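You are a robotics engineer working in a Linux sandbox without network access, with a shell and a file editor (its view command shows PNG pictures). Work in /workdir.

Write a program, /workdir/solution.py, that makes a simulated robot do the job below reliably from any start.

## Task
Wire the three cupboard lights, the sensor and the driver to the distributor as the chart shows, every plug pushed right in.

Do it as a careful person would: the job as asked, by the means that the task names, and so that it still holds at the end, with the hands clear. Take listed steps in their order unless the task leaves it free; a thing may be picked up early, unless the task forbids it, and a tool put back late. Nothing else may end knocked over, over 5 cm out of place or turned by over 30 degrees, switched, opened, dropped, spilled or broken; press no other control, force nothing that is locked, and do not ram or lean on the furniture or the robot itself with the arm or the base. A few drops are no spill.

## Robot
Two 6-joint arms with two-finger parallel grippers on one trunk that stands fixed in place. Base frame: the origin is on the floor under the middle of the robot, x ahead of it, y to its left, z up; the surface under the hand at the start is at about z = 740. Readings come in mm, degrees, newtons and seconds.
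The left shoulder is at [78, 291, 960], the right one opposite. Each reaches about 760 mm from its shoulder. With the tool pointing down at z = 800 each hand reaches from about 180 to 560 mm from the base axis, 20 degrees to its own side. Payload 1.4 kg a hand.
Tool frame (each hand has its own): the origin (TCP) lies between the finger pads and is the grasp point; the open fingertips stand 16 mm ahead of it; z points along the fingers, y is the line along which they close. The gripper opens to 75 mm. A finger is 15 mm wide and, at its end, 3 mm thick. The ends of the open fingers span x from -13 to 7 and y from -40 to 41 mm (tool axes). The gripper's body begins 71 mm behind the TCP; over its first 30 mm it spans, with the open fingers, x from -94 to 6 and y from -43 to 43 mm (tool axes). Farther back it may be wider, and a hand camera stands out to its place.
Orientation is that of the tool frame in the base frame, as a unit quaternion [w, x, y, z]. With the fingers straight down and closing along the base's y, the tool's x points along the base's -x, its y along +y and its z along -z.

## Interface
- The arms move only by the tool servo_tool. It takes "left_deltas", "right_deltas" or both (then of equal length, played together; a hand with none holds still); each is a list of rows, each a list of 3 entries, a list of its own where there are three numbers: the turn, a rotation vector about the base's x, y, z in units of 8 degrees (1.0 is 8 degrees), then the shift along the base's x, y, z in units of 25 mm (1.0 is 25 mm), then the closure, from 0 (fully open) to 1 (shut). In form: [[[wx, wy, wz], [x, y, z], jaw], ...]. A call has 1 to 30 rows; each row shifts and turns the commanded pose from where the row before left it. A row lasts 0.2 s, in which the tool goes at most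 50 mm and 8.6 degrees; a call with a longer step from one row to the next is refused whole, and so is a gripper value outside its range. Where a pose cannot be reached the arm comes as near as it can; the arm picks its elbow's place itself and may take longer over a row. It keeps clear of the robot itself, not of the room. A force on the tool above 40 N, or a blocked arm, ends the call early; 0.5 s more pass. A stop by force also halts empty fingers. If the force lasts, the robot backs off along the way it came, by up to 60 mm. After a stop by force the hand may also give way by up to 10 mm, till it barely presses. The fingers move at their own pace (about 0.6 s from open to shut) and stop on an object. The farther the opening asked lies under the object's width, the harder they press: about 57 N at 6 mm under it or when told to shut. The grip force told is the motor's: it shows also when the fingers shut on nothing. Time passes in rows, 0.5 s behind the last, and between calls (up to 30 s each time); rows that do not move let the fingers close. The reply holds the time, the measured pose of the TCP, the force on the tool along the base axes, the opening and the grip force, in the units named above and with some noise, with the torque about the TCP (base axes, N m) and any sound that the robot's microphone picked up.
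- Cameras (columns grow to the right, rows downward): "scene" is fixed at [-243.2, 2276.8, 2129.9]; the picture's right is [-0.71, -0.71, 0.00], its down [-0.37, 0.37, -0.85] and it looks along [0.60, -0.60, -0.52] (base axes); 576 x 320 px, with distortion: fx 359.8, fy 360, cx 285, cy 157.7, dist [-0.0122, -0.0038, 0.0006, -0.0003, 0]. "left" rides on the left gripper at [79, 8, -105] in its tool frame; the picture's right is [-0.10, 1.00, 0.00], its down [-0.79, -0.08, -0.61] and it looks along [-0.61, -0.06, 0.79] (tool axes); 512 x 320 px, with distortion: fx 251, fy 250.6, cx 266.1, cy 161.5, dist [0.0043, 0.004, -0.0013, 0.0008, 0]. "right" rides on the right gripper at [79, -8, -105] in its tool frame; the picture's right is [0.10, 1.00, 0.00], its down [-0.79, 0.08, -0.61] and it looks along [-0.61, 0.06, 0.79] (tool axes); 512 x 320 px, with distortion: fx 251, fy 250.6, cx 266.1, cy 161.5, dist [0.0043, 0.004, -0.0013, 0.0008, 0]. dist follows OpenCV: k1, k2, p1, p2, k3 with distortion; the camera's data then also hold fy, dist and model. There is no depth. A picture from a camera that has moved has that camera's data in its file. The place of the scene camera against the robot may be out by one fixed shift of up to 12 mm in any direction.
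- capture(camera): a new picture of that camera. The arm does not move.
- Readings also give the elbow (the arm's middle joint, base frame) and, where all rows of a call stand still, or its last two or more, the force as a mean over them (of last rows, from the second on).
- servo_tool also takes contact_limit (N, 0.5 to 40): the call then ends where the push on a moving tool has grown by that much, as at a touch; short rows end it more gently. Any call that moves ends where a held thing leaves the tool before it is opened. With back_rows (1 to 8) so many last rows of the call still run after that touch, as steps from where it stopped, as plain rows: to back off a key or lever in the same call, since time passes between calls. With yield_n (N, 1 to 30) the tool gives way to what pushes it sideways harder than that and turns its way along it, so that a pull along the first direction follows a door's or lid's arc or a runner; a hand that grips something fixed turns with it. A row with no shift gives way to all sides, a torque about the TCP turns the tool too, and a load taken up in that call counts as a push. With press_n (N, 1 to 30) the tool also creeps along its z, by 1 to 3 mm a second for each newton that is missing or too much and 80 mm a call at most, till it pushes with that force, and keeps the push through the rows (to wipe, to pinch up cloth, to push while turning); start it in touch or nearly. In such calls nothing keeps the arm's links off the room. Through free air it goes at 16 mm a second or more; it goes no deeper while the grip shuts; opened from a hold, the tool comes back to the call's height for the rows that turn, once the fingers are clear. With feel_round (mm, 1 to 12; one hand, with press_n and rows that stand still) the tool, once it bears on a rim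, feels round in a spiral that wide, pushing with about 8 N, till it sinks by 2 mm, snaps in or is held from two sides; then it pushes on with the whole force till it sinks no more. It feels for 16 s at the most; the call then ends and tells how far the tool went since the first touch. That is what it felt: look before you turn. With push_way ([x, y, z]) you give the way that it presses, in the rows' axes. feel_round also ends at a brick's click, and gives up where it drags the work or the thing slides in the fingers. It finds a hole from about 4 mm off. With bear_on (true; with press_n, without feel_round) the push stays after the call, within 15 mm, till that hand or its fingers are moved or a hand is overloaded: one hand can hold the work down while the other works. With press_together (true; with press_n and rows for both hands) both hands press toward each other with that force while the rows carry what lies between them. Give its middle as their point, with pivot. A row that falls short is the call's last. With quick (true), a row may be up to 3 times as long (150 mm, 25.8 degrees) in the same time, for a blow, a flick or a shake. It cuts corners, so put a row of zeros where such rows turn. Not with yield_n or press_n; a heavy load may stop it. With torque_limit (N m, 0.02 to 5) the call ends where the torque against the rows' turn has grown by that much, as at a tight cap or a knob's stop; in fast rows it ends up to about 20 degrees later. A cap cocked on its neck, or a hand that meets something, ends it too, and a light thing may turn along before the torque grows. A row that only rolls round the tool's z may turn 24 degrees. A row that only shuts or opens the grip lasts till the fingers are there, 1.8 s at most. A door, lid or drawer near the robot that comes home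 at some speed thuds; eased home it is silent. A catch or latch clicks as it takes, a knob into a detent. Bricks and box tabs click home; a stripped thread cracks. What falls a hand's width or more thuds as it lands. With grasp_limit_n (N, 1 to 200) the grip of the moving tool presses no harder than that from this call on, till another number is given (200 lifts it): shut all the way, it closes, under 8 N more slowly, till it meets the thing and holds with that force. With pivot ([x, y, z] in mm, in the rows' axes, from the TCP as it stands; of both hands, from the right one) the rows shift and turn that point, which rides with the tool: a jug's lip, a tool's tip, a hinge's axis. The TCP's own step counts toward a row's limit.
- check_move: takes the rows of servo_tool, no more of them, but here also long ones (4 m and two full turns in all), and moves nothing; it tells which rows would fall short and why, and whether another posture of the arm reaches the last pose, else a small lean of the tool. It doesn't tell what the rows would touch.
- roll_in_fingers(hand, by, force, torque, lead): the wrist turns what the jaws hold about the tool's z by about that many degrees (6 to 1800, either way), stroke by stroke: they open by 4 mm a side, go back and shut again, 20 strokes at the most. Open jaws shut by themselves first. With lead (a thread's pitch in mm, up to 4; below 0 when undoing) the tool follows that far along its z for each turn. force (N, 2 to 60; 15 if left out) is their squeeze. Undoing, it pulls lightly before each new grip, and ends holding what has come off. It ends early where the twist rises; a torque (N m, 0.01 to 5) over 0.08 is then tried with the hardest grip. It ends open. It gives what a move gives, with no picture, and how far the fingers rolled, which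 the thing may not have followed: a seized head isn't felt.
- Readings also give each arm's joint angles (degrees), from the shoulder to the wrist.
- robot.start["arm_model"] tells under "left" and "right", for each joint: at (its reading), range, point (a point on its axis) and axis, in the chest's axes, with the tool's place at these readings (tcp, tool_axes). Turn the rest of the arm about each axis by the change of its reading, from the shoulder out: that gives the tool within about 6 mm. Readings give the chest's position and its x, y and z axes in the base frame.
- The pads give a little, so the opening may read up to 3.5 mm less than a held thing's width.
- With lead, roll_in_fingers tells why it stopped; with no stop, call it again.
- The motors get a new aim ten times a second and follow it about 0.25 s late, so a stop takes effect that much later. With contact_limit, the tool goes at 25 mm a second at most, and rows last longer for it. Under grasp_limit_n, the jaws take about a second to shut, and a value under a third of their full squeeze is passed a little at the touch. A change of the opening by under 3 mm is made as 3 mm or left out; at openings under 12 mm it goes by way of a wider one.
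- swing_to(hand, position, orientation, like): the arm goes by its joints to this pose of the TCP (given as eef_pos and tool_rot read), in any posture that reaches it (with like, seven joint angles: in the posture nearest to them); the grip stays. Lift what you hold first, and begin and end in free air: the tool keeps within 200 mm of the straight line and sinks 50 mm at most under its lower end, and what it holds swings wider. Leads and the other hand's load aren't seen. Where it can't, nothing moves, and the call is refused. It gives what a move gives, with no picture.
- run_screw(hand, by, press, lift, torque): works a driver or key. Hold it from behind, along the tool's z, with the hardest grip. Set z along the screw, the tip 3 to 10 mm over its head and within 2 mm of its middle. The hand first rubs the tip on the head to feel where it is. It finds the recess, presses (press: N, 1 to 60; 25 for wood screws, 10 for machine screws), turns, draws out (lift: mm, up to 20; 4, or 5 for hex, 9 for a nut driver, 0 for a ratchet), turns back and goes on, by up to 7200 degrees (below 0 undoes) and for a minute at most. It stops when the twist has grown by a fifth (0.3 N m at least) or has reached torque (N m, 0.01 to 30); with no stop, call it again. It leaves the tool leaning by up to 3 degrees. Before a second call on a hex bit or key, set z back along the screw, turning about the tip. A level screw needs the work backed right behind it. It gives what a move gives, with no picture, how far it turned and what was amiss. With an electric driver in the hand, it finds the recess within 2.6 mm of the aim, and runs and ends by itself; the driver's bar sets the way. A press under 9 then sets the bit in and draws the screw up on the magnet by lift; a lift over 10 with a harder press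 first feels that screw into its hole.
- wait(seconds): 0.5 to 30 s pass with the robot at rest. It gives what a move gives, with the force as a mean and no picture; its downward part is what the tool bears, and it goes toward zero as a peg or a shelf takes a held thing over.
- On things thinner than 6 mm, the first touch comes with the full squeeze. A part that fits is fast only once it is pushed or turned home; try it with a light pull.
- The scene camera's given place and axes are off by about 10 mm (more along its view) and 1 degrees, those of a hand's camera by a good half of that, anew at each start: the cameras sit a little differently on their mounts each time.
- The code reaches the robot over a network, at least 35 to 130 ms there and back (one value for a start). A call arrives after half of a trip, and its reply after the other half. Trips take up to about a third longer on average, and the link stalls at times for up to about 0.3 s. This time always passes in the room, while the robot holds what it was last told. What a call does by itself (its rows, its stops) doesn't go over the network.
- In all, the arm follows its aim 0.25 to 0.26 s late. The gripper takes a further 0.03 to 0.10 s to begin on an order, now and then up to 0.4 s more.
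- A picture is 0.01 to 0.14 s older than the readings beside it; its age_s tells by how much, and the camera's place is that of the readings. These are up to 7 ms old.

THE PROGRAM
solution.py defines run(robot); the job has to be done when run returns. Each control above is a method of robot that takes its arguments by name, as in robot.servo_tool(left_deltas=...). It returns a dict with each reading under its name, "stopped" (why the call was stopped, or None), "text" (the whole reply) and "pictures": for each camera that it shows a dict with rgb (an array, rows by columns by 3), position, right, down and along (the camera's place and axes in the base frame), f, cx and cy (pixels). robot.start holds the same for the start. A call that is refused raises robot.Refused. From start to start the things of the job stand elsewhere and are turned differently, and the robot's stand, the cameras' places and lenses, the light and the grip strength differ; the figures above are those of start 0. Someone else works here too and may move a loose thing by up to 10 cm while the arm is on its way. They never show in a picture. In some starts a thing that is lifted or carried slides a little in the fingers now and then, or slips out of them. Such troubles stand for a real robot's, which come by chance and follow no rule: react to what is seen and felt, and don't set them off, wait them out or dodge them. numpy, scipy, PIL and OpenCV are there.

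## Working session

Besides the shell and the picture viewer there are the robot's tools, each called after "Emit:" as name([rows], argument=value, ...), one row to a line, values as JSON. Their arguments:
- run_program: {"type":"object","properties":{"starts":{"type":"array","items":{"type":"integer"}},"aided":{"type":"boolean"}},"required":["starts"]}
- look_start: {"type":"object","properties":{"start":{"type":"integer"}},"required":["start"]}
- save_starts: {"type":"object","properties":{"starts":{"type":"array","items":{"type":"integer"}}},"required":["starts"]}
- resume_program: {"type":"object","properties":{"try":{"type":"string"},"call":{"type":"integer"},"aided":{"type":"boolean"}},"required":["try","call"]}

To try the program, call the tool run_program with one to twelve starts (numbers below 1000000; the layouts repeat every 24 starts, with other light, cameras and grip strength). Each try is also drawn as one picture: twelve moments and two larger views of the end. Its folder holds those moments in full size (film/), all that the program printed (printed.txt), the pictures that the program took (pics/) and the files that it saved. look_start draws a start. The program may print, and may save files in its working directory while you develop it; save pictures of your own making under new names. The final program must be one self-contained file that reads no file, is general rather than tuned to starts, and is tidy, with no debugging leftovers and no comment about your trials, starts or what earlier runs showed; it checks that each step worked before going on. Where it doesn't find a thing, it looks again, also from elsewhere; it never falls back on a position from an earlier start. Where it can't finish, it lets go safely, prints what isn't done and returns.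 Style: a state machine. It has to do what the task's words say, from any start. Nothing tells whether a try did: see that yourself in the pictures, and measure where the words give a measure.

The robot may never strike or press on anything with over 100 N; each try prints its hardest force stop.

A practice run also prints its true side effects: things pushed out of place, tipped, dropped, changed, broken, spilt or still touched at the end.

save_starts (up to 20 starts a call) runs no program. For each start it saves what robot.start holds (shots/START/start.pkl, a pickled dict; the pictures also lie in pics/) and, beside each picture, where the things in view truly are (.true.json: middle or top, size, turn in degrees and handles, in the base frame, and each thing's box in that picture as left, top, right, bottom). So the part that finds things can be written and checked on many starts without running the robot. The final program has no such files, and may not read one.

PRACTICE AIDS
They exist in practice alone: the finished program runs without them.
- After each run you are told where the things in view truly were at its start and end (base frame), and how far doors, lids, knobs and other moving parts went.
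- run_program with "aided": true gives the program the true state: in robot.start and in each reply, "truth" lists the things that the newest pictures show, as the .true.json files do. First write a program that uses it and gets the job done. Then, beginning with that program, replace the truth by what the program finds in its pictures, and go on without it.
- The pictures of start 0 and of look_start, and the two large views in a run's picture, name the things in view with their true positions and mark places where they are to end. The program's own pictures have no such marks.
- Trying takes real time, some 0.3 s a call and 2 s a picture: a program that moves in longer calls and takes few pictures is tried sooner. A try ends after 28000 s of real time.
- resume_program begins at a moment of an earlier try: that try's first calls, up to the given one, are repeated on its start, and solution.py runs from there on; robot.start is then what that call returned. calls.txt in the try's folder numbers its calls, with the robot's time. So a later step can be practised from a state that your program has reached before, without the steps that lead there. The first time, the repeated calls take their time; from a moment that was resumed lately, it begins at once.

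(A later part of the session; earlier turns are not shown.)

Emit:
run_program(starts=[48,49,51,52,53,54,55,56,57,58,60,61])

```text
start 48: the program ran to its end; ended at 389 s after 243 calls; force stops 0; side effects: none; picture: runs/017_start48/film.png
truly, at the start (base frame, mm): white lead middle [280.0, 91.0, 742.0]; white plug middle [305.0, 326.0, 746.0], turned -90.0 degrees; white plug middle [257.0, -144.0, 746.0], turned 74.0 degrees; white lead middle [370.0, 23.0, 742.0]; white plug middle [360.0, 259.0, 746.0], turned -43.0 degrees; white plug middle [378.0, -213.0, 746.0], turned 49.0 degrees; white lead middle [387.0, 132.0, 742.0]; white plug middle [361.0, 367.0, 746.0], turned -106.0 degrees; white plug middle [412.0, -103.0, 746.0], turned 77.0 degrees; black lead middle [470.0, 166.0, 743.0]; black plug middle [469.0, 319.0, 746.0], turned -112.0 degrees; black plug middle [469.0, 12.0, 746.0], turned 101.0 degrees; red lead middle [401.0, -192.0, 747.0]; red plug middle [294.0, -222.0, 746.0], turned -170.0 degrees; manifold leaflet middle [709.0, -160.0, 873.0], turned 90.0 degrees
truly, at the end (base frame, mm): white lead middle [280.0, 91.0, 742.0]; white plug middle [305.0, 326.0, 746.0], turned -90.0 degrees; white plug middle [257.0, -144.0, 746.0], turned 74.0 degrees; white lead middle [370.0, 23.0, 742.0]; white plug middle [360.0, 259.0, 746.0], turned -43.0 degrees; white plug middle [378.0, -213.0, 746.0], turned 49.0 degrees; white lead middle [387.0, 132.0, 742.0]; white plug middle [361.0, 367.0, 746.0], turned -106.0 degrees; white plug middle [412.0, -103.0, 746.0], turned 77.0 degrees; black lead middle [470.0, 166.0, 743.0]; black plug middle [469.0, 319.0, 746.0], turned -112.0 degrees; black plug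 middle [469.0, 12.0, 746.0], turned 101.0 degrees; red lead middle [401.0, -192.0, 747.0]; red plug middle [294.0, -222.0, 746.0], turned -170.0 degrees; blue rag middle [38.0, -629.0, 843.0], its own corners [[142.0, -509.0, 843.0], [-75.0, -523.0, 844.0], [-63.0, -742.0, 843.0], [155.0, -729.0, 844.0]], 100% lying open
Could not pick up the plug: something lies under the fingers.
Could not pick up the plug: something lies under the fingers.
Could not pick up the plug: something lies under the fingers.
Could not pick up the plug: something lies under the fingers.
Could not pick up the plug: something lies under the fingers.
Could not pick up the plug: something lies under the fingers.
Not done: these plugs are not in: white, white, white, white, white, white, black, black, red.

start 49: the program ran to its end; ended at 811 s after 538 calls; force stops 0; side effects: none; picture: runs/017_start49/film.png
truly, at the start (base frame, mm): white lead middle [304.0, 142.0, 742.0]; white plug middle [313.0, 377.0, 746.0], turned -88.0 degrees; white plug middle [304.0, -93.0, 746.0], turned 80.0 degrees; white lead middle [297.0, 76.0, 743.0]; white plug middle [355.0, 299.0, 746.0], turned -122.0 degrees; white plug middle [266.0, -149.0, 746.0], turned 58.0 degrees; white lead middle [411.0, 117.0, 742.0]; white plug middle [441.0, 352.0, 746.0], turned -110.0 degrees; white plug middle [379.0, -117.0, 746.0], turned 61.0 degrees; black lead middle [419.0, 73.0, 744.0]; black plug middle [402.0, 224.0, 746.0], turned -88.0 degrees; black plug middle [424.0, -79.0, 746.0], turned 136.0 degrees; red lead middle [410.0, -192.0, 747.0]; red plug middle [305.0, -226.0, 746.0], turned 56.0 degrees
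truly, at the end (base frame, mm): white lead middle [392.0, 103.0, 760.0]; white plug middle [468.0, 240.0, 771.0], turned -12.0 degrees; white plug middle [468.0, 76.0, 771.0], turned 164.0 degrees; white lead middle [295.0, -24.0, 751.0]; white plug middle [468.0, -20.0, 771.0], turned 24.0 degrees; white plug middle [263.0, -175.0, 746.0], turned -91.0 degrees; white lead middle [384.0, 178.0, 752.0]; white plug middle [468.0, 325.0, 771.0], turned -21.0 degrees; white plug middle [468.0, 12.0, 771.0], turned -9.0 degrees; black lead middle [365.0, 43.0, 761.0]; black plug middle [398.0, 149.0, 746.0], turned -31.0 degrees; black plug middle [396.0, 64.0, 748.0], turned 20.0 degrees; red lead middle [385.0, -120.0, 747.0]; red plug middle [399.0, -56.0, 746.0], turned 13.0 degrees; blue rag middle [38.0, -629.0, 843.0], its own corners [[142.0, -509.0, 843.0], [-75.0, -523.0, 844.0], [-63.0, -742.0, 843.0], [155.0, -729.0, 844.0]], 100% lying open
Could not pick up the plug: the left arm was stopped: out of reach.
Could not pick up the plug: the right arm was stopped: out of reach.
Could not pick up the plug: the right arm was stopped: out of reach.
Could not pick up the plug: the right arm was stopped: out of reach.
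Could not pick up the plug: the right arm was stopped: out of reach.
Could not pick up the plug: the right arm was stopped: out of reach.
Not done: these plugs are not in: white, black, black, red.

start 51: the program ran to its end; ended at 419 s after 258 calls; force stops 0; side effects: none; picture: runs/017_start51/film.png
truly, at the start (base frame, mm): white lead middle [288.0, 134.0, 742.0]; white plug middle [303.0, 369.0, 746.0], turned -87.0 degrees; white plug middle [275.0, -102.0, 746.0], turned 76.0 degrees; white lead middle [331.0, 143.0, 742.0]; white plug middle [340.0, 379.0, 746.0], turned -101.0 degrees; white plug middle [323.0, -93.0, 746.0], turned 68.0 degrees; white lead middle [372.0, 145.0, 742.0]; white plug middle [371.0, 381.0, 746.0], turned -111.0 degrees; white plug middle [373.0, -92.0, 746.0], turned 73.0 degrees; black lead middle [466.0, 146.0, 743.0]; black plug middle [457.0, 299.0, 746.0], turned -109.0 degrees; black plug middle [472.0, -8.0, 746.0], turned 104.0 degrees; red lead middle [413.0, -193.0, 747.0]; red plug middle [312.0, -223.0, 746.0], turned 51.0 degrees; manifold leaflet middle [709.0, -160.0, 873.0], turned 90.0 degrees
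truly, at the end (base frame, mm): white lead middle [288.0, 134.0, 742.0]; white plug middle [275.0, -102.0, 746.0], turned 76.0 degrees; white lead middle [331.0, 143.0, 742.0]; white plug middle [323.0, -93.0, 746.0], turned 68.0 degrees; white lead middle [372.0, 145.0, 742.0]; white plug middle [373.0, -92.0, 746.0], turned 73.0 degrees; black lead middle [468.0, 146.0, 743.0]; black plug middle [473.0, -8.0, 746.0], turned 93.0 degrees; red lead middle [413.0, -193.0, 747.0]; red plug middle [312.0, -223.0, 746.0], turned 51.0 degrees; blue rag middle [38.0, -629.0, 843.0], its own corners [[142.0, -509.0, 843.0], [-75.0, -523.0, 844.0], [-63.0, -742.0, 843.0], [155.0, -729.0, 844.0]], 100% lying open
Could not pick up the plug: the fingers did not close on the plug alone.
Could not pick up the plug: the fingers did not close on the plug alone.
Could not pick up the plug: the fingers did not close on the plug alone.
Could not pick up the plug: something lies under the fingers.
Could not pick up the plug: something lies under the fingers.
Could not pick up the plug: something lies under the fingers.
Not done: these plugs are not in: white, white, white, white, white, white, black, black, red.

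start 52: the program ran to its end; ended at 1048 s after 708 calls; force stops 0; side effects: none; picture: runs/017_start52/film.png
truly, at the start (base frame, mm): white lead middle [325.0, 50.0, 742.0]; white plug middle [318.0, 287.0, 746.0], turned -82.0 degrees; white plug middle [333.0, -186.0, 746.0], turned 81.0 degrees; white lead middle [455.0, 22.0, 742.0]; white plug middle [399.0, 251.0, 746.0], turned -91.0 degrees; white plug middle [507.0, -207.0, 746.0], turned 92.0 degrees; white lead middle [488.0, -18.0, 743.0]; white plug middle [511.0, 217.0, 746.0], turned -141.0 degrees; white plug middle [446.0, -249.0, 746.0], turned 157.0 degrees; black lead middle [484.0, -7.0, 744.0]; black plug middle [460.0, 141.0, 746.0], turned 20.0 degrees; black plug middle [453.0, -154.0, 746.0], turned 56.0 degrees; red lead middle [465.0, -236.0, 747.0]; red plug middle [367.0, -247.0, 746.0], turned 75.0 degrees
truly, at the end (base frame, mm): white lead middle [400.0, -151.0, 756.0]; white plug middle [518.0, -245.0, 771.0], turned 45.0 degrees; white lead middle [473.0, 52.0, 763.0]; white plug middle [518.0, 190.0, 771.0], turned 92.0 degrees; white plug middle [517.0, 26.0, 771.0], turned 134.0 degrees; white lead middle [427.0, 118.0, 750.0]; white plug middle [518.0, 275.0, 771.0], turned -23.0 degrees; black lead middle [438.0, 80.0, 767.0]; black plug middle [520.0, 58.0, 771.0], turned 135.0 degrees; black plug middle [520.0, 117.0, 771.0], turned -171.0 degrees; red lead middle [487.0, -89.0, 767.0]; red plug middle [518.0, -102.0, 770.0], turned -170.0 degrees; blue rag middle [88.0, -679.0, 843.0], its own corners [[192.0, -559.0, 843.0], [-25.0, -573.0, 844.0], [-13.0, -792.0, 843.0], [205.0, -779.0, 844.0]], 100% lying open
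Could not look closely at the plug: the black plug is not where it was.
Could not choose the next plug: it is not clear which white plugs share a lead.
Could not choose the next plug: it is not clear which white plugs share a lead.
Could not choose the next plug: it is not clear which white plugs share a lead.
Done: all nine plugs are in.

start 53: the program ran to its end; ended at 929 s after 615 calls; force stops 0; side effects: none; picture: runs/017_start53/film.png
truly, at the start (base frame, mm): white lead middle [291.0, 101.0, 742.0]; white plug middle [311.0, 336.0, 746.0], turned -89.0 degrees; white plug middle [273.0, -135.0, 746.0], turned 75.0 degrees; white lead middle [394.0, 172.0, 742.0]; white plug middle [449.0, 402.0, 746.0], turned -106.0 degrees; white plug middle [338.0, -58.0, 746.0], turned 60.0 degrees; white lead middle [401.0, 44.0, 743.0]; white plug middle [391.0, 279.0, 746.0], turned -111.0 degrees; white plug middle [398.0, -192.0, 746.0], turned 66.0 degrees; black lead middle [445.0, 134.0, 743.0]; black plug middle [442.0, 288.0, 746.0], turned -112.0 degrees; black plug middle [446.0, -19.0, 746.0], turned 100.0 degrees; red lead middle [422.0, -201.0, 747.0]; red plug middle [330.0, -245.0, 746.0], turned 33.0 degrees; wiring chart middle [718.0, 300.0, 872.0], turned -83.0 degrees; manifold leaflet middle [709.0, -160.0, 873.0], turned 90.0 degrees
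truly, at the end (base frame, mm): white lead middle [349.0, -105.0, 751.0]; white plug middle [468.0, -20.0, 771.0], turned 3.0 degrees; white plug middle [468.0, -195.0, 771.0], turned 19.0 degrees; white lead middle [426.0, 178.0, 750.0]; white plug middle [468.0, 241.0, 771.0], turned -90.0 degrees; white plug middle [468.0, 76.0, 771.0], turned 32.0 degrees; white lead middle [440.0, 149.0, 754.0]; white plug middle [468.0, 325.0, 771.0], turned -56.0 degrees; white plug middle [468.0, 12.0, 770.0], turned 26.0 degrees; black lead middle [291.0, 94.0, 744.0]; black plug middle [308.0, 171.0, 746.0], turned -106.0 degrees; black plug middle [408.0, 104.0, 747.0], turned -153.0 degrees; red lead middle [384.0, -124.0, 747.0]; red plug middle [393.0, -64.0, 746.0], turned 21.0 degrees; blue rag middle [38.0, -629.0, 843.0], its own corners [[142.0, -509.0, 843.0], [-75.0, -523.0, 844.0], [-63.0, -742.0, 843.0], [155.0, -729.0, 844.0]], 100% lying open
Could not pick up the plug: something lies under the fingers.
Could not pick up the plug: the right arm was stopped: out of reach.
Could not pick up the plug: the right arm was stopped: out of reach.
Could not pick up the plug: the left arm was stopped: out of reach.
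Could not pick up the plug: the left arm was stopped: out of reach.
Could not pick up the plug: the left arm was stopped: out of reach.
Not done: these plugs are not in: black, black, red.

start 54: the program ran to its end; ended at 1252 s after 860 calls; force stops 0; side effects: none; picture: runs/017_start54/film.png
truly, at the start (base frame, mm): white lead middle [373.0, 156.0, 743.0]; white plug middle [444.0, 378.0, 746.0], turned -77.0 degrees; white plug middle [307.0, -69.0, 747.0], turned 81.0 degrees; white lead middle [312.0, 76.0, 742.0]; white plug middle [354.0, -155.0, 746.0], turned 77.0 degrees; white lead middle [370.0, 151.0, 743.0]; white plug middle [366.0, 386.0, 746.0], turned -83.0 degrees; white plug middle [366.0, -84.0, 746.0], turned 77.0 degrees; black lead middle [440.0, 36.0, 743.0]; black plug middle [471.0, 186.0, 746.0], turned -124.0 degrees; black plug middle [407.0, -114.0, 746.0], turned 89.0 degrees; red lead middle [434.0, -203.0, 747.0]; red plug middle [351.0, -254.0, 746.0], turned 44.0 degrees; wiring chart middle [737.0, 283.0, 872.0], turned -95.0 degrees; manifold leaflet middle [709.0, -160.0, 873.0], turned 90.0 degrees
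truly, at the end (base frame, mm): white lead middle [350.0, 142.0, 751.0]; white plug middle [468.0, 241.0, 771.0], turned 58.0 degrees; white plug middle [467.0, 76.0, 771.0], turned 60.0 degrees; white lead middle [348.0, -102.0, 752.0]; white plug middle [468.0, -20.0, 771.0], turned 86.0 degrees; white plug middle [468.0, -195.0, 771.0], turned -23.0 degrees; white lead middle [372.0, 166.0, 753.0]; white plug middle [468.0, 325.0, 771.0], turned -90.0 degrees; white plug middle [468.0, 12.0, 771.0], turned 89.0 degrees; black lead middle [379.0, 169.0, 758.0]; black plug middle [415.0, 204.0, 752.0], turned 170.0 degrees; black plug middle [470.0, 108.0, 771.0], turned 79.0 degrees; red lead middle [395.0, -142.0, 747.0]; blue rag middle [38.0, -629.0, 843.0], its own corners [[142.0, -509.0, 843.0], [-75.0, -523.0, 844.0], [-63.0, -742.0, 843.0], [155.0, -729.0, 844.0]], 100% lying open
Could not pick up the plug: something lies under the fingers.
Could not plug it in: the plug does not go home.
Could not plug it in: the plug does not go home.
Could not plug it in: the plug does not go home.
Could not plug it in: the plug does not go home.
Could not plug it in: the plug does not go home.
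Not done: these plugs are not in: black, red.

start 55: the program ran to its end; ended at 555 s after 358 calls; force stops 0; side effects: none; picture: runs/017_start55/film.png
truly, at the start (base frame, mm): white lead middle [261.0, 41.0, 742.0]; white plug middle [261.0, 277.0, 746.0], turned -84.0 degrees; white plug middle [263.0, -196.0, 746.0], turned 80.0 degrees; white lead middle [302.0, 104.0, 742.0]; white plug middle [323.0, 340.0, 746.0], turned -104.0 degrees; white plug middle [283.0, -131.0, 746.0], turned 66.0 degrees; white lead middle [431.0, 89.0, 742.0]; white plug middle [468.0, 322.0, 746.0], turned -138.0 degrees; white plug middle [393.0, -144.0, 746.0], turned 53.0 degrees; black lead middle [470.0, 94.0, 743.0]; black plug middle [469.0, 247.0, 746.0], turned -179.0 degrees; black plug middle [473.0, -60.0, 746.0], turned 159.0 degrees; red lead middle [420.0, -190.0, 747.0]; red plug middle [330.0, -206.0, 746.0], turned 47.0 degrees; wiring chart middle [713.0, 292.0, 872.0], turned -88.0 degrees
truly, at the end (base frame, mm): white plug middle [323.0, 340.0, 746.0], turned -103.0 degrees; white lead middle [435.0, 153.0, 747.0]; white plug middle [472.0, 374.0, 746.0], turned -14.0 degrees; red lead middle [420.0, -190.0, 747.0]; red plug middle [330.0, -206.0, 746.0], turned 47.0 degrees; blue rag middle [38.0, -629.0, 843.0], its own corners [[142.0, -509.0, 843.0], [-75.0, -523.0, 844.0], [-63.0, -742.0, 843.0], [155.0, -729.0, 844.0]], 100% lying open
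Could not pick up the plug: something lies under the fingers.
Could not pick up the plug: something lies under the fingers.
Could not pick up the plug: something lies under the fingers.
Could not pick up the plug: something lies under the fingers.
Could not pick up the plug: something lies under the fingers.
Could not pick up the plug: something lies under the fingers.
Not done: these plugs are not in: white, white, white, white, white, black, black, red.

start 56: the program ran to its end; ended at 636 s after 446 calls; force stops 0; side effects: none; picture: runs/017_start56/film.png
truly, at the start (base frame, mm): white lead middle [289.0, 161.0, 742.0]; white plug middle [265.0, 396.0, 746.0], turned -78.0 degrees; white plug middle [315.0, -74.0, 746.0], turned 86.0 degrees; white lead middle [424.0, 43.0, 742.0]; white plug middle [472.0, 272.0, 746.0], turned -86.0 degrees; white plug middle [383.0, -189.0, 746.0], turned 61.0 degrees; white lead middle [350.0, 140.0, 742.0]; white plug middle [311.0, 373.0, 746.0], turned -102.0 degrees; white plug middle [389.0, -93.0, 746.0], turned 81.0 degrees; black lead middle [441.0, 185.0, 744.0]; black plug middle [418.0, 336.0, 746.0], turned -7.0 degrees; black plug middle [465.0, 33.0, 746.0], turned 45.0 degrees; red lead middle [412.0, -188.0, 747.0]; red plug middle [315.0, -198.0, 746.0], turned 51.0 degrees
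truly, at the end (base frame, mm): white lead middle [347.0, 163.0, 753.0]; white plug middle [468.0, 241.0, 771.0], turned 28.0 degrees; white plug middle [468.0, 76.0, 771.0], turned -159.0 degrees; white lead middle [424.0, 43.0, 742.0]; white plug middle [472.0, 273.0, 746.0], turned -84.0 degrees; white plug middle [383.0, -189.0, 746.0], turned 23.0 degrees; white lead middle [376.0, 170.0, 750.0]; white plug middle [468.0, 325.0, 771.0], turned -20.0 degrees; white plug middle [467.0, 12.0, 771.0], turned 23.0 degrees; black lead middle [326.0, 147.0, 744.0]; black plug middle [413.0, 215.0, 747.0], turned -177.0 degrees; black plug middle [396.0, 64.0, 747.0], turned 172.0 degrees; red lead middle [377.0, -110.0, 748.0]; red plug middle [384.0, -52.0, 746.0], turned -103.0 degrees; blue rag middle [38.0, -629.0, 843.0], its own corners [[143.0, -509.0, 843.0], [-75.0, -523.0, 844.0], [-62.0, -742.0, 843.0], [155.0, -729.0, 844.0]], 100% lying open
Could not choose the next plug: a white plug is not in sight.
Could not choose the next plug: a white plug is not in sight.
Could not choose the next plug: a white plug is not in sight.
Could not choose the next plug: a white plug is not in sight.
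Could not choose the next plug: a white plug is not in sight.
Could not choose the next plug: a white plug is not in sight.
Not done: these plugs are not in: white, white, black, black, red.

start 57: the program ran to its end; ended at 694 s after 470 calls; force stops 5, the hardest at 47 N; side effects: light white lead is still touched; picture: runs/017_start57/film.png
truly, at the start (base frame, mm): white lead middle [303.0, 129.0, 743.0]; white plug middle [294.0, 365.0, 746.0], turned -39.0 degrees; white plug middle [335.0, -104.0, 747.0], turned 103.0 degrees; white lead middle [413.0, 152.0, 742.0]; white plug middle [470.0, 381.0, 746.0], turned -117.0 degrees; white plug middle [358.0, -77.0, 746.0], turned 53.0 degrees; white lead middle [322.0, -29.0, 742.0]; white plug middle [372.0, 202.0, 746.0], turned 166.0 degrees; white plug middle [272.0, -260.0, 746.0], turned -126.0 degrees; black lead middle [451.0, 92.0, 743.0]; black plug middle [448.0, 246.0, 746.0], turned -126.0 degrees; black plug middle [454.0, -62.0, 746.0], turned 104.0 degrees; red lead middle [421.0, -237.0, 747.0]; red plug middle [333.0, -242.0, 746.0], turned 52.0 degrees; manifold leaflet middle [709.0, -210.0, 873.0], turned 90.0 degrees
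truly, at the end (base frame, mm): white lead middle [374.0, 69.0, 795.0]; white plug middle [465.0, 188.0, 773.0], turned -152.0 degrees; white plug middle [468.0, 26.0, 771.0], turned 124.0 degrees; white lead middle [385.0, 132.0, 749.0]; white plug middle [468.0, 275.0, 770.0], turned 18.0 degrees; white plug middle [468.0, -38.0, 771.0], turned 0.0 degrees; white lead middle [296.0, -88.0, 743.0]; white plug middle [403.0, 86.0, 747.0], turned -147.0 degrees; black lead middle [349.0, 52.0, 745.0]; black plug middle [420.0, 141.0, 747.0], turned -159.0 degrees; black plug middle [431.0, -8.0, 748.0], turned -167.0 degrees; wiring chart middle [711.0, 233.0, 872.0], turned -89.0 degrees; manifold leaflet middle [709.0, -210.0, 873.0], turned 90.0 degrees
Could not pick up the plug: the right arm was stopped: out of reach.
Could not pick up the plug: something lies under the fingers.
Could not plug it in: the right arm was stopped: stopped in row 13 (right hand): the force on the tool passed its limit at 40 N (the readings are from after the stop); the commanded pose is now the measured one.
Could not find the loose plugs: the right arm was stopped: stopped in row 7 (right hand): the force on the tool passed its limit at 42 N (the readings are from after the stop); the commanded pose is now the measured one.
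Could not find the loose plugs: the right arm was stopped: stopped in row 5 (right hand): the force on the tool passed its limit at 45 N (the readings are from after the stop); the commanded pose is now the measured one.
Could not find the loose plugs: the right arm was stopped: stopped in row 5 (right hand): the force on the tool passed its limit at 46 N (the readings are from after the stop); the commanded pose is now the measured one.
Could not withdraw: the right arm was stopped: stopped in row 4 (right hand): the force on the tool passed its limit at 47 N (the readings are from after the stop); the commanded pose is now the measured one.
Not done: these plugs are not in: white, white, black, black, red.

start 58: the program ran to its end; ended at 397 s after 275 calls; force stops 0; side effects: none; picture: runs/017_start58/film.png
truly, at the start (base frame, mm): white lead middle [291.0, 89.0, 742.0]; white plug middle [302.0, 325.0, 746.0], turned -86.0 degrees; white plug middle [282.0, -147.0, 746.0], turned 77.0 degrees; white lead middle [337.0, 51.0, 742.0]; white plug middle [351.0, 287.0, 746.0], turned -102.0 degrees; white plug middle [325.0, -185.0, 746.0], turned 67.0 degrees; white lead middle [460.0, 168.0, 742.0]; white plug middle [446.0, 403.0, 746.0], turned -109.0 degrees; white plug middle [473.0, -68.0, 746.0], turned 77.0 degrees; black lead middle [457.0, 40.0, 744.0]; black plug middle [471.0, 193.0, 747.0], turned -93.0 degrees; black plug middle [438.0, -113.0, 746.0], turned 173.0 degrees; red lead middle [425.0, -253.0, 747.0]; red plug middle [338.0, -296.0, 746.0], turned 16.0 degrees
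truly, at the end (base frame, mm): white lead middle [291.0, 89.0, 742.0]; white lead middle [337.0, 51.0, 742.0]; white plug middle [351.0, 287.0, 746.0], turned -104.0 degrees; white plug middle [325.0, -185.0, 746.0], turned 60.0 degrees; white lead middle [427.0, 135.0, 747.0]; white plug middle [468.0, 275.0, 771.0], turned -38.0 degrees; black lead middle [330.0, 112.0, 746.0]; black plug middle [414.0, 141.0, 747.0], turned 158.0 degrees; black plug middle [408.0, 58.0, 747.0], turned -176.0 degrees; red lead middle [425.0, -253.0, 747.0]; red plug middle [338.0, -296.0, 746.0], turned 16.0 degrees; blue rag middle [38.0, -679.0, 843.0], its own corners [[142.0, -559.0, 843.0], [-75.0, -573.0, 844.0], [-63.0, -792.0, 843.0], [155.0, -779.0, 844.0]], 100% lying open
Could not choose the next plug: a white plug is not in sight.
Could not choose the next plug: a white plug is not in sight.
Could not choose the next plug: a white plug is not in sight.
Could not choose the next plug: a white plug is not in sight.
Could not choose the next plug: a white plug is not in sight.
Could not choose the next plug: a white plug is not in sight.
Not done: these plugs are not in: white, white, white, white, white, black, black, red.

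start 60: the program ran to its end; ended at 869 s after 575 calls; force stops 0; side effects: none; picture: runs/017_start60/film.png
truly, at the start (base frame, mm): white lead middle [311.0, 198.0, 742.0]; white plug middle [310.0, 434.0, 746.0], turned -89.0 degrees; white plug middle [315.0, -37.0, 746.0], turned 80.0 degrees; white lead middle [301.0, 101.0, 743.0]; white plug middle [333.0, 333.0, 746.0], turned 167.0 degrees; white plug middle [274.0, -133.0, 746.0], turned 73.0 degrees; white lead middle [401.0, 166.0, 742.0]; white plug middle [404.0, 402.0, 746.0], turned -112.0 degrees; white plug middle [398.0, -70.0, 746.0], turned 72.0 degrees; black lead middle [456.0, 103.0, 743.0]; black plug middle [442.0, 256.0, 746.0], turned -107.0 degrees; black plug middle [468.0, -50.0, 746.0], turned 106.0 degrees; red lead middle [436.0, -198.0, 747.0]; red plug middle [359.0, -230.0, 746.0], turned 40.0 degrees
truly, at the end (base frame, mm): white lead middle [382.0, 111.0, 763.0]; white plug middle [468.0, 240.0, 771.0], turned -21.0 degrees; white plug middle [467.0, 76.0, 771.0], turned 90.0 degrees; white lead middle [387.0, -46.0, 762.0]; white plug middle [468.0, -195.0, 771.0], turned 56.0 degrees; white lead middle [376.0, 165.0, 751.0]; white plug middle [468.0, 325.0, 771.0], turned -14.0 degrees; black plug middle [357.0, 129.0, 751.0], turned 54.0 degrees; black plug middle [372.0, 112.0, 746.0], turned 109.0 degrees; red lead middle [381.0, -101.0, 747.0]; blue rag middle [38.0, -629.0, 843.0], its own corners [[143.0, -509.0, 843.0], [-75.0, -523.0, 844.0], [-62.0, -742.0, 843.0], [155.0, -729.0, 844.0]], 100% lying open
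Could not plug it in: the plug does not go home.
A white plug has come out of its socket.
Could not choose the next plug: a white plug is not in sight.
Could not choose the next plug: a white plug is not in sight.
Could not choose the next plug: a white plug is not in sight.
Could not choose the next plug: a white plug is not in sight.
Could not choose the next plug: a white plug is not in sight.
Not done: these plugs are not in: white, black, black, red.

start 61: the program ran to its end; ended at 860 s after 564 calls; force stops 0; side effects: none; picture: runs/017_start61/film.png
truly, at the start (base frame, mm): white lead middle [280.0, 129.0, 742.0]; white plug middle [276.0, -107.0, 746.0], turned 78.0 degrees; white lead middle [396.0, 188.0, 742.0]; white plug middle [455.0, 417.0, 746.0], turned -125.0 degrees; white plug middle [339.0, -41.0, 746.0], turned 48.0 degrees; white lead middle [464.0, 39.0, 742.0]; white plug middle [467.0, 275.0, 746.0], turned -109.0 degrees; white plug middle [457.0, -197.0, 746.0], turned 70.0 degrees; black lead middle [448.0, 130.0, 743.0]; black plug middle [445.0, 283.0, 746.0], turned -114.0 degrees; black plug middle [454.0, -24.0, 746.0], turned 108.0 degrees; red lead middle [417.0, -201.0, 747.0]; red plug middle [324.0, -241.0, 746.0], turned 15.0 degrees; wiring chart middle [708.0, 300.0, 872.0], turned -92.0 degrees
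truly, at the end (base frame, mm): white lead middle [284.0, -13.0, 746.0]; white plug middle [468.0, -20.0, 770.0], turned 12.0 degrees; white plug middle [275.0, -142.0, 746.0], turned 135.0 degrees; white lead middle [387.0, 176.0, 754.0]; white plug middle [468.0, 241.0, 771.0], turned 11.0 degrees; white plug middle [468.0, 76.0, 771.0], turned 106.0 degrees; white lead middle [430.0, 135.0, 755.0]; white plug middle [468.0, 325.0, 771.0], turned -90.0 degrees; white plug middle [468.0, 12.0, 771.0], turned -97.0 degrees; black lead middle [327.0, 145.0, 743.0]; black plug middle [411.0, 175.0, 747.0], turned 167.0 degrees; black plug middle [410.0, 106.0, 746.0], turned 136.0 degrees; red lead middle [431.0, -61.0, 753.0]; red plug middle [325.0, -98.0, 746.0], turned 87.0 degrees; blue rag middle [38.0, -629.0, 843.0], its own corners [[142.0, -509.0, 843.0], [-75.0, -523.0, 844.0], [-63.0, -742.0, 843.0], [155.0, -729.0, 844.0]], 100% lying open
Could not pick up the plug: something lies under the fingers.
Could not pick up the plug: something lies under the fingers.
Could not pick up the plug: something lies under the fingers.
Could not pick up the plug: something lies under the fingers.
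Could not pick up the plug: something lies under the fingers.
Could not pick up the plug: the right arm was stopped: out of reach.
Not done: these plugs are not in: white, black, black, red.
```

```bash
cd /workdir; cat dev/lg.sh; for s in 48 51 55; do echo "=== $s"; grep -v 'settle\|== \|margin\|offsets\|survey' runs/017_start$s/log.txt | cut -c1-260 | head -42; done
```

```text
#!/bin/bash
# lg.sh run from_call [width]
awk -F'[][ ]' -v n=$2 '!/^\[/ || $2>=n' /workdir/runs/$1/log.txt | grep -v '   settle' | cut -c1-${3:-260}
=== 48
[11 12s] tips [[198.2, 146.0], [340.6, 135.0]] [ 2.32 -1.89  4.15] [np.float64(0.22), np.float64(0.22)]
[22 25s] tips [[184.4, 123.8], [329.4, 136.8]] [-2.14  4.74  3.31] [np.float64(0.24), np.float64(0.24)]
[22 25s] board [470.    22.07   0.  ] -1.0 0.77604043
[63 86s] board [470.17  22.65   0.  ] -0.54 [ 0.16  0.59  0.01 -0.01] 136 133 0.27
[63 86s] board [470.16  22.65   0.  ] -0.54 [-0.01 -0.   -0.   -0.01] 135 132 0.27
[63 86s] board [470.16  22.65   0.  ] -0.54 [ 0.   -0.    0.   -0.01] 135 132 0.27
[65 90s]    lamp 297.0 [ 1.   -0.9   0.15  0.06  0.05] [-0.25  0.02  0.23]
[65 90s]    digit [0.75 0.77 0.95 0.71]
[65 90s]    lamp 213.0 [-0.89  1.    0.3  -0.06 -0.06] [ 0.28  0.16 -0.44]
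[65 90s]    digit [0.93 0.67 0.8  0.74]
[65 90s]    lamp -223.0 [-0.11  0.54  0.96 -0.02 -0.04] [-0.07  0.2  -0.13]
[65 90s]    digit [0.68 0.59 0.68 0.95]
[65 90s] chart {297.0: '3', 213.0: '1', -223.0: '4'}
[67 92s]    lamp 297.0 [ 1.   -0.9   0.16  0.06  0.04] [-0.25  0.02  0.23]
[67 92s]    digit [0.75 0.75 0.96 0.7 ]
[67 92s]    lamp 213.0 [-0.89  1.    0.29 -0.05 -0.04] [ 0.28  0.16 -0.44]
[67 92s]    digit [0.93 0.65 0.78 0.74]
[67 92s]    lamp -223.0 [-0.09  0.54  0.96 -0.01 -0.01] [-0.07  0.2  -0.13]
[67 92s]    digit [0.68 0.57 0.68 0.94]
[67 92s] chart {297.0: '3', 213.0: '1', -223.0: '4'}
[84 113s] scan white 6 [([-123.0, 342.0], 94, 2.0, 0.9), ([-225.0, -172.0], -98, 2.0, 1.4), ([-105.0, -243.0], -88, 1.9, 1.6), ([-177.0, 301.0], 84, 1.7, 1.3), ([-124.0, 233.0], 94, 1.7, 1.0), ([-72.0, -130.0], -85, 1.6, 1.4)]
[84 113s] scan black 2 [([-18.0, 290.0], 87, 1.1, 0.6), ([-19.0, -10.0], -94, 1.1, 0.5)]
[84 113s] scan red 1 [([-188.0, -252.0], 134, 2.0, 1.4)]
[84 113s] plan black [-19. -10.] -94 to 80.0 left cost 3.0 z [ 0.17  0.24 -0.96]   along -3 roll 0.0 goal ([-75.0, 80.0], 1)
[87 122s] inspect [(array([-0.31,  4.49,  0.  ]), 5.5, 1.6, 0.92)]
[87 122s] plan black [-15. -10.] -89 to 80.0 left cost 3.7 z [ 0.01  0.24 -0.97]  wedge along -3 roll 0.0 goal ([-75.0, 80.0], 6)
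[92 130s] down [1.74 1.79 8.84] [ 0.2 -1.5  3.9]
[92 130s] TROUBLE PICK something lies under the fingers
[111 154s] scan white 6 [([-225.0, -172.0], -96, 2.1, 1.6), ([-105.0, -243.0], -89, 2.1, 1.7), ([-177.0, 301.0], 82, 1.7, 1.4), ([-122.0, 342.0], 96, 1.7, 0.9), ([-123.0, 234.0], 92, 1.7, 1.0), ([-72.0, -131.0], -86, 1.7, 1.4)]
[111 154s] scan black 2 [([-17.0, 290.0], 86, 1.1, 0.6), ([-17.0, -10.0], -88, 0.9, 0.7)]
[111 154s] scan red 1 [([-188.0, -251.0], 136, 2.1, 1.7)]
[111 154s] plan black [-17. -10.] -88 to 80.0 left cost 6.4 z [ 0.17  0.24 -0.96]   along -7 roll 0.0 goal ([-75.0, 80.0], -8)
[114 164s] inspect [(array([1.09, 1.95, 0.  ]), -4.0, 1.58, 1.13)]
[114 164s] plan black [-15. -11.] -92 to 80.0 left cost 6.8 z [-0.    0.24 -0.97]  wedge along -7 roll 0.0 goal ([-75.0, 80.0], 3)
[121 174s] down [1.33 1.74 8.81] [-0.7  0.2  4.9]
[121 174s] TROUBLE PICK something lies under the fingers
[140 198s] scan white 6 [([-122.0, 342.0], 96, 1.9, 1.2), ([-176.0, 301.0], 82, 1.9, 1.5), ([-225.0, -173.0], -97, 1.9, 1.7), ([-105.0, -243.0], -89, 1.8, 1.6), ([-72.0, -132.0], -86, 1.6, 1.5), ([-123.0, 235.0], 92, 1.6, 1.0)]
[140 198s] scan black 2 [([-18.0, 288.0], 86, 1.0, 0.4), ([-18.0, -14.0], -84, 0.9, 0.4)]
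[140 198s] scan red 1 [([-188.0, -251.0], 132, 1.7, 1.4)]
[140 198s] plan black [-18. -14.] -84 to 80.0 left cost 6.7 z [ 0.17  0.24 -0.96]   along 2 roll 0.0 goal ([-75.0, 80.0], -4)
[143 207s] inspect [(array([-1.76,  2.7 ,  0.  ]), -8.5, 1.69, 1.27)]
[143 207s] plan black [-16. -12.] -93 to 80.0 left cost 7.1 z [-0.01  0.24 -0.97]  wedge along 2 roll 0.0 goal ([-75.0, 80.0], 2)
=== 51
[11 13s] tips [[201.8, 143.5], [342.3, 131.5]] [ 2.4  -2.54  1.44] [np.float64(0.15), np.float64(0.15)]
[22 27s] tips [[180.7, 133.0], [321.3, 145.2]] [3.03 7.97 2.72] [np.float64(0.11), np.float64(0.11)]
[22 27s] board [486.  24.   0.] 0.0 0.76017493
[63 94s] board [485.25  24.4    0.  ] -0.15 [-0.75  0.4  -0.   -0.  ] 144 141 0.3
[63 94s] board [485.25  24.4    0.  ] -0.15 [ 0. -0.  0. -0.] 143 140 0.3
[63 94s] board [485.25  24.4    0.  ] -0.15 [-0. -0. -0. -0.] 143 140 0.3
[65 98s]    lamp 297.0 [ 1.   -0.89  0.2   0.15  0.15] [-0.25  0.02  0.23]
[65 98s]    digit [0.81 0.78 0.97 0.77]
[65 98s]    lamp 213.0 [-0.86  1.    0.24 -0.15 -0.16] [ 0.28  0.16 -0.44]
[65 98s]    digit [0.96 0.65 0.83 0.77]
[65 98s]    lamp -223.0 [ 0.01  0.53  0.96 -0.04 -0.06] [-0.07  0.2  -0.13]
[65 98s]    digit [0.73 0.56 0.71 0.97]
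[65 98s] chart {297.0: '3', 213.0: '1', -223.0: '4'}
[67 100s]    lamp 297.0 [ 0.99 -0.9   0.19  0.07  0.11] [-0.25  0.02  0.23]
[67 100s]    digit [0.8  0.74 0.96 0.75]
[67 100s]    lamp 213.0 [-0.85  1.    0.26 -0.08 -0.13] [ 0.28  0.16 -0.44]
[67 100s]    digit [0.96 0.62 0.8  0.74]
[67 100s]    lamp -223.0 [ 0.02  0.52  0.96 -0.04 -0.07] [-0.07  0.2  -0.13]
[67 100s]    digit [0.7  0.54 0.67 0.95]
[67 100s] chart {297.0: '3', 213.0: '1', -223.0: '4'}
[84 122s] scan white 6 [([-113.0, 355.0], 90, 2.1, 1.4), ([-159.0, -120.0], -92, 2.0, 1.5), ([-206.0, -130.0], -94, 2.0, 1.6), ([-110.0, -120.0], -90, 2.0, 1.5), ([-179.0, 345.0], 88, 1.9, 1.4), ([-142.0, 353.0], 87, 1.8, 0.5)]
[84 122s] scan black 2 [([-27.0, 269.0], 93, 1.3, 0.8), ([-14.0, -30.0], -104, 0.8, 0.5)]
[84 122s] scan red 1 [([-169.0, -251.0], 142, 1.8, 1.6)]
[84 122s] plan black [-14. -30.] -104 to 80.0 left cost 2.6 z [-0.06  0.23 -0.97]  wedge along -2 roll 0.0 goal ([-75.0, 80.0], 6)
[88 132s] inspect [(array([-0.47,  4.08,  0.  ]), 19.5, 1.42, 1.01)]
[88 132s] plan black [-10. -30.] -85 to 80.0 left cost 2.5 z [ 0.02  0.24 -0.97]  wedge along -4 roll 0.0 goal ([-75.0, 80.0], -5)
[94 142s] down [ 0.03 -0.33  5.59] [-1.1 -0.1  4.5]
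[97 146s] shut [ 3.   -0.57  8.18] [-0.42 -1.17 -0.27] 0.0 [-1.5 -1.   6.2]
[97 146s] TROUBLE PICK the fingers did not close on the plug alone
[116 172s] scan white 6 [([-113.0, 355.0], 90, 2.1, 1.1), ([-207.0, -130.0], -94, 2.1, 1.3), ([-159.0, -120.0], -93, 1.9, 1.3), ([-110.0, -120.0], -90, 1.8, 1.5), ([-179.0, 344.0], 88, 1.8, 1.3), ([-142.0, 354.0], 88, 1.7, 1.1)]
[116 172s] scan black 2 [([-27.0, 269.0], 92, 1.4, 0.9), ([-12.0, -30.0], -90, 0.6, 0.7)]
[116 172s] scan red 1 [([-169.0, -251.0], 142, 2.1, 1.6)]
[116 172s] plan black [-12. -30.] -90 to 80.0 left cost 5.6 z [ 0.    0.24 -0.97]  wedge along -7 roll 0.0 goal ([-75.0, 80.0], 5)
[120 183s] inspect [(array([1.5 , 2.97, 0.  ]), 2.5, 1.29, 0.81)]
[120 183s] plan black [ -9. -31.] -88 to 80.0 left cost 5.7 z [ 0.01  0.24 -0.97]  wedge along -7 roll 0.0 goal ([-75.0, 80.0], -8)
[126 193s] down [-0.24  0.15  5.65] [-1.6  1.   3.1]
[129 197s] shut [ 2.09 -1.25  8.07] [-0.35 -0.96 -0.3 ] 0.0 [ 0.2 -2.7  5.9]
[129 197s] TROUBLE PICK the fingers did not close on the plug alone
[148 223s] scan white 6 [([-142.0, 354.0], 88, 2.1, 0.9), ([-110.0, -120.0], -90, 2.0, 1.4), ([-112.0, 356.0], 90, 2.0, 1.2), ([-206.0, -130.0], -93, 1.9, 1.5), ([-178.0, 344.0], 88, 1.8, 1.4), ([-159.0, -121.0], -93, 1.7, 1.0)]
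[148 223s] scan black 2 [([-27.0, 269.0], 94, 1.2, 0.6), ([-15.0, -32.0], -109, 0.7, 0.9)]
[148 223s] scan red 1 [([-168.0, -252.0], 144, 1.7, 1.4)]
[148 223s] plan black [-15. -32.] -109 to 80.0 left cost 5.7 z [-0.08  0.23 -0.97]  wedge along 3 roll 0.0 goal ([-75.0, 80.0], 1)
=== 55
[11 13s] tips [[189.9, 135.8], [324.4, 123.5]] [ 1.77  4.92 -6.13] [np.float64(0.25), np.float64(0.25)]
[22 26s] tips [[191.9, 133.8], [329.3, 145.8]] [5.97 3.6  0.55] [np.float64(0.14), np.float64(0.14)]
[22 26s] board [470.07  36.04   0.  ] 1.0 0.7660028
[68 98s] board [468.94  36.5    0.  ] 1.26 [-1.12  0.48  0.    0.1 ] 128 128 0.31
[68 98s] board [468.94  36.5    0.  ] 1.25 [-0.  -0.  -0.   0.1] 127 127 0.31
[68 98s] board [468.94  36.5    0.  ] 1.25 [ 0.   0.  -0.   0.1] 127 127 0.31
[70 102s]    lamp 297.0 [ 1.   -0.89  0.21  0.13  0.13] [-0.25  0.03  0.22]
[70 102s]    digit [0.82 0.78 0.96 0.79]
[70 102s]    lamp 213.0 [-0.87  1.    0.26 -0.14 -0.14] [ 0.27  0.16 -0.43]
[70 102s]    digit [0.95 0.67 0.83 0.79]
[70 102s]    lamp -223.0 [-0.02  0.51  0.97 -0.06 -0.07] [-0.07  0.2  -0.13]
[70 102s]    digit [0.74 0.58 0.73 0.96]
[70 102s] chart {297.0: '3', 213.0: '1', -223.0: '4'}
[72 104s]    lamp 297.0 [ 1.   -0.89  0.2   0.15  0.12] [-0.25  0.03  0.22]
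[72 104s]    digit [0.82 0.77 0.95 0.79]
[72 104s]    lamp 213.0 [-0.88  1.    0.27 -0.15 -0.13] [ 0.27  0.16 -0.43]
[72 104s]    digit [0.95 0.66 0.83 0.79]
[72 104s]    lamp -223.0 [-0.03  0.51  0.97 -0.05 -0.06] [-0.07  0.2  -0.13]
[72 104s]    digit [0.73 0.58 0.72 0.95]
[72 104s] chart {297.0: '3', 213.0: '1', -223.0: '4'}
[89 125s] scan white 6 [([-219.0, -223.0], -88, 2.1, 1.5), ([-199.0, -158.0], -94, 1.9, 1.3), ([-90.0, -172.0], -98, 1.9, 1.6), ([-220.0, 250.0], 92, 1.8, 1.3), ([-159.0, 314.0], 86, 1.6, 1.0)]
[89 125s] scan black 2 [([-18.0, 218.0], 90, 0.9, 0.4), ([-15.0, -83.0], 113, 0.7, 0.3)]
[89 125s] scan red 1 [([-152.0, -234.0], 136, 1.6, 1.2)]
[89 125s] plan black [-18. 218.] 90 to 139.0 left cost 3.0 z [ 0.17 -0.24 -0.96]   along -3 roll 0.0 goal ([-87.0, 139.0], 10)
[93 134s] inspect [(array([-2.5 , -4.97,  0.  ]), 4.0, 1.39, 0.85)]
[93 134s] plan black [-13. 215.] 94 to 139.0 left cost 3.5 z [-0.01 -0.24 -0.97]  wedge along -3 roll 0.0 goal ([-87.0, 139.0], -1)
[98 143s] down [-1.25  0.31  1.6 ] [-0.3  0.1  3.1]
[101 147s] shut [ 0.51 -3.6   3.23] [ 1.08 -0.32  0.11] 11.9 [-0.5  0.7  1.6]
[123 179s] scan white 6 [([-219.0, -223.0], -89, 2.1, 1.6), ([-199.0, -158.0], -93, 1.9, 1.3), ([-90.0, -172.0], -98, 1.9, 1.6), ([-221.0, 251.0], 92, 1.8, 1.3), ([-159.0, 314.0], 86, 1.6, 1.1)]
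[123 179s] scan black 2 [([-84.0, 143.0], 12, 1.4, 1.4), ([-44.0, -63.0], -34, 1.1, 1.0)]
[123 179s] scan red 1 [([-152.0, -234.0], 136, 1.6, 1.2)]
[123 179s] plan black [-44. -63.] -34 to 80.0 left cost 0.7 z [ 0.17  0.   -0.98]   along -3 roll 0.0 goal ([-87.0, 80.0], 1)
[127 189s] inspect [(array([10.6 , -0.86,  0.  ]), -3.0, 1.64, 0.78)]
[127 189s] plan black [-36. -70.] -37 to 80.0 left cost 0.8 z [ 0.17  0.   -0.98]   along -3 roll 0.0 goal ([-87.0, 80.0], -2)
[132 197s] down [ 3.79 -1.15  6.46] [-2.1  1.9  0.9]
[132 197s] TROUBLE PICK something lies under the fingers
[151 222s] scan white 6 [([-219.0, -222.0], -88, 2.3, 1.5), ([-90.0, -173.0], -98, 1.9, 1.5), ([-220.0, 250.0], 92, 1.8, 1.2), ([-199.0, -158.0], -93, 1.8, 1.2), ([-160.0, 314.0], 84, 1.5, 1.3), ([-18.0, 298.0], 84, 0.9, 0.7)]
[151 222s] scan black 2 [([-84.0, 144.0], 11, 1.3, 1.2), ([-43.0, -65.0], -38, 1.2, 1.1)]
[151 222s] scan red 1 [([-154.0, -233.0], 140, 1.8, 1.5)]
[151 222s] plan black [-43. -65.] -38 to 80.0 left cost 3.9 z [ 0.17  0.   -0.98]   along -7 roll 0.0 goal ([-87.0, 80.0], -3)
[155 233s] inspect [(array([-2.54,  1.95,  0.  ]), -0.5, 1.52, 1.09)]
[155 233s] plan black [-44. -62.] -38 to 80.0 left cost 3.9 z [ 0.17  0.   -0.98]   along -7 roll 0.0 goal ([-87.0, 80.0], -4)
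```

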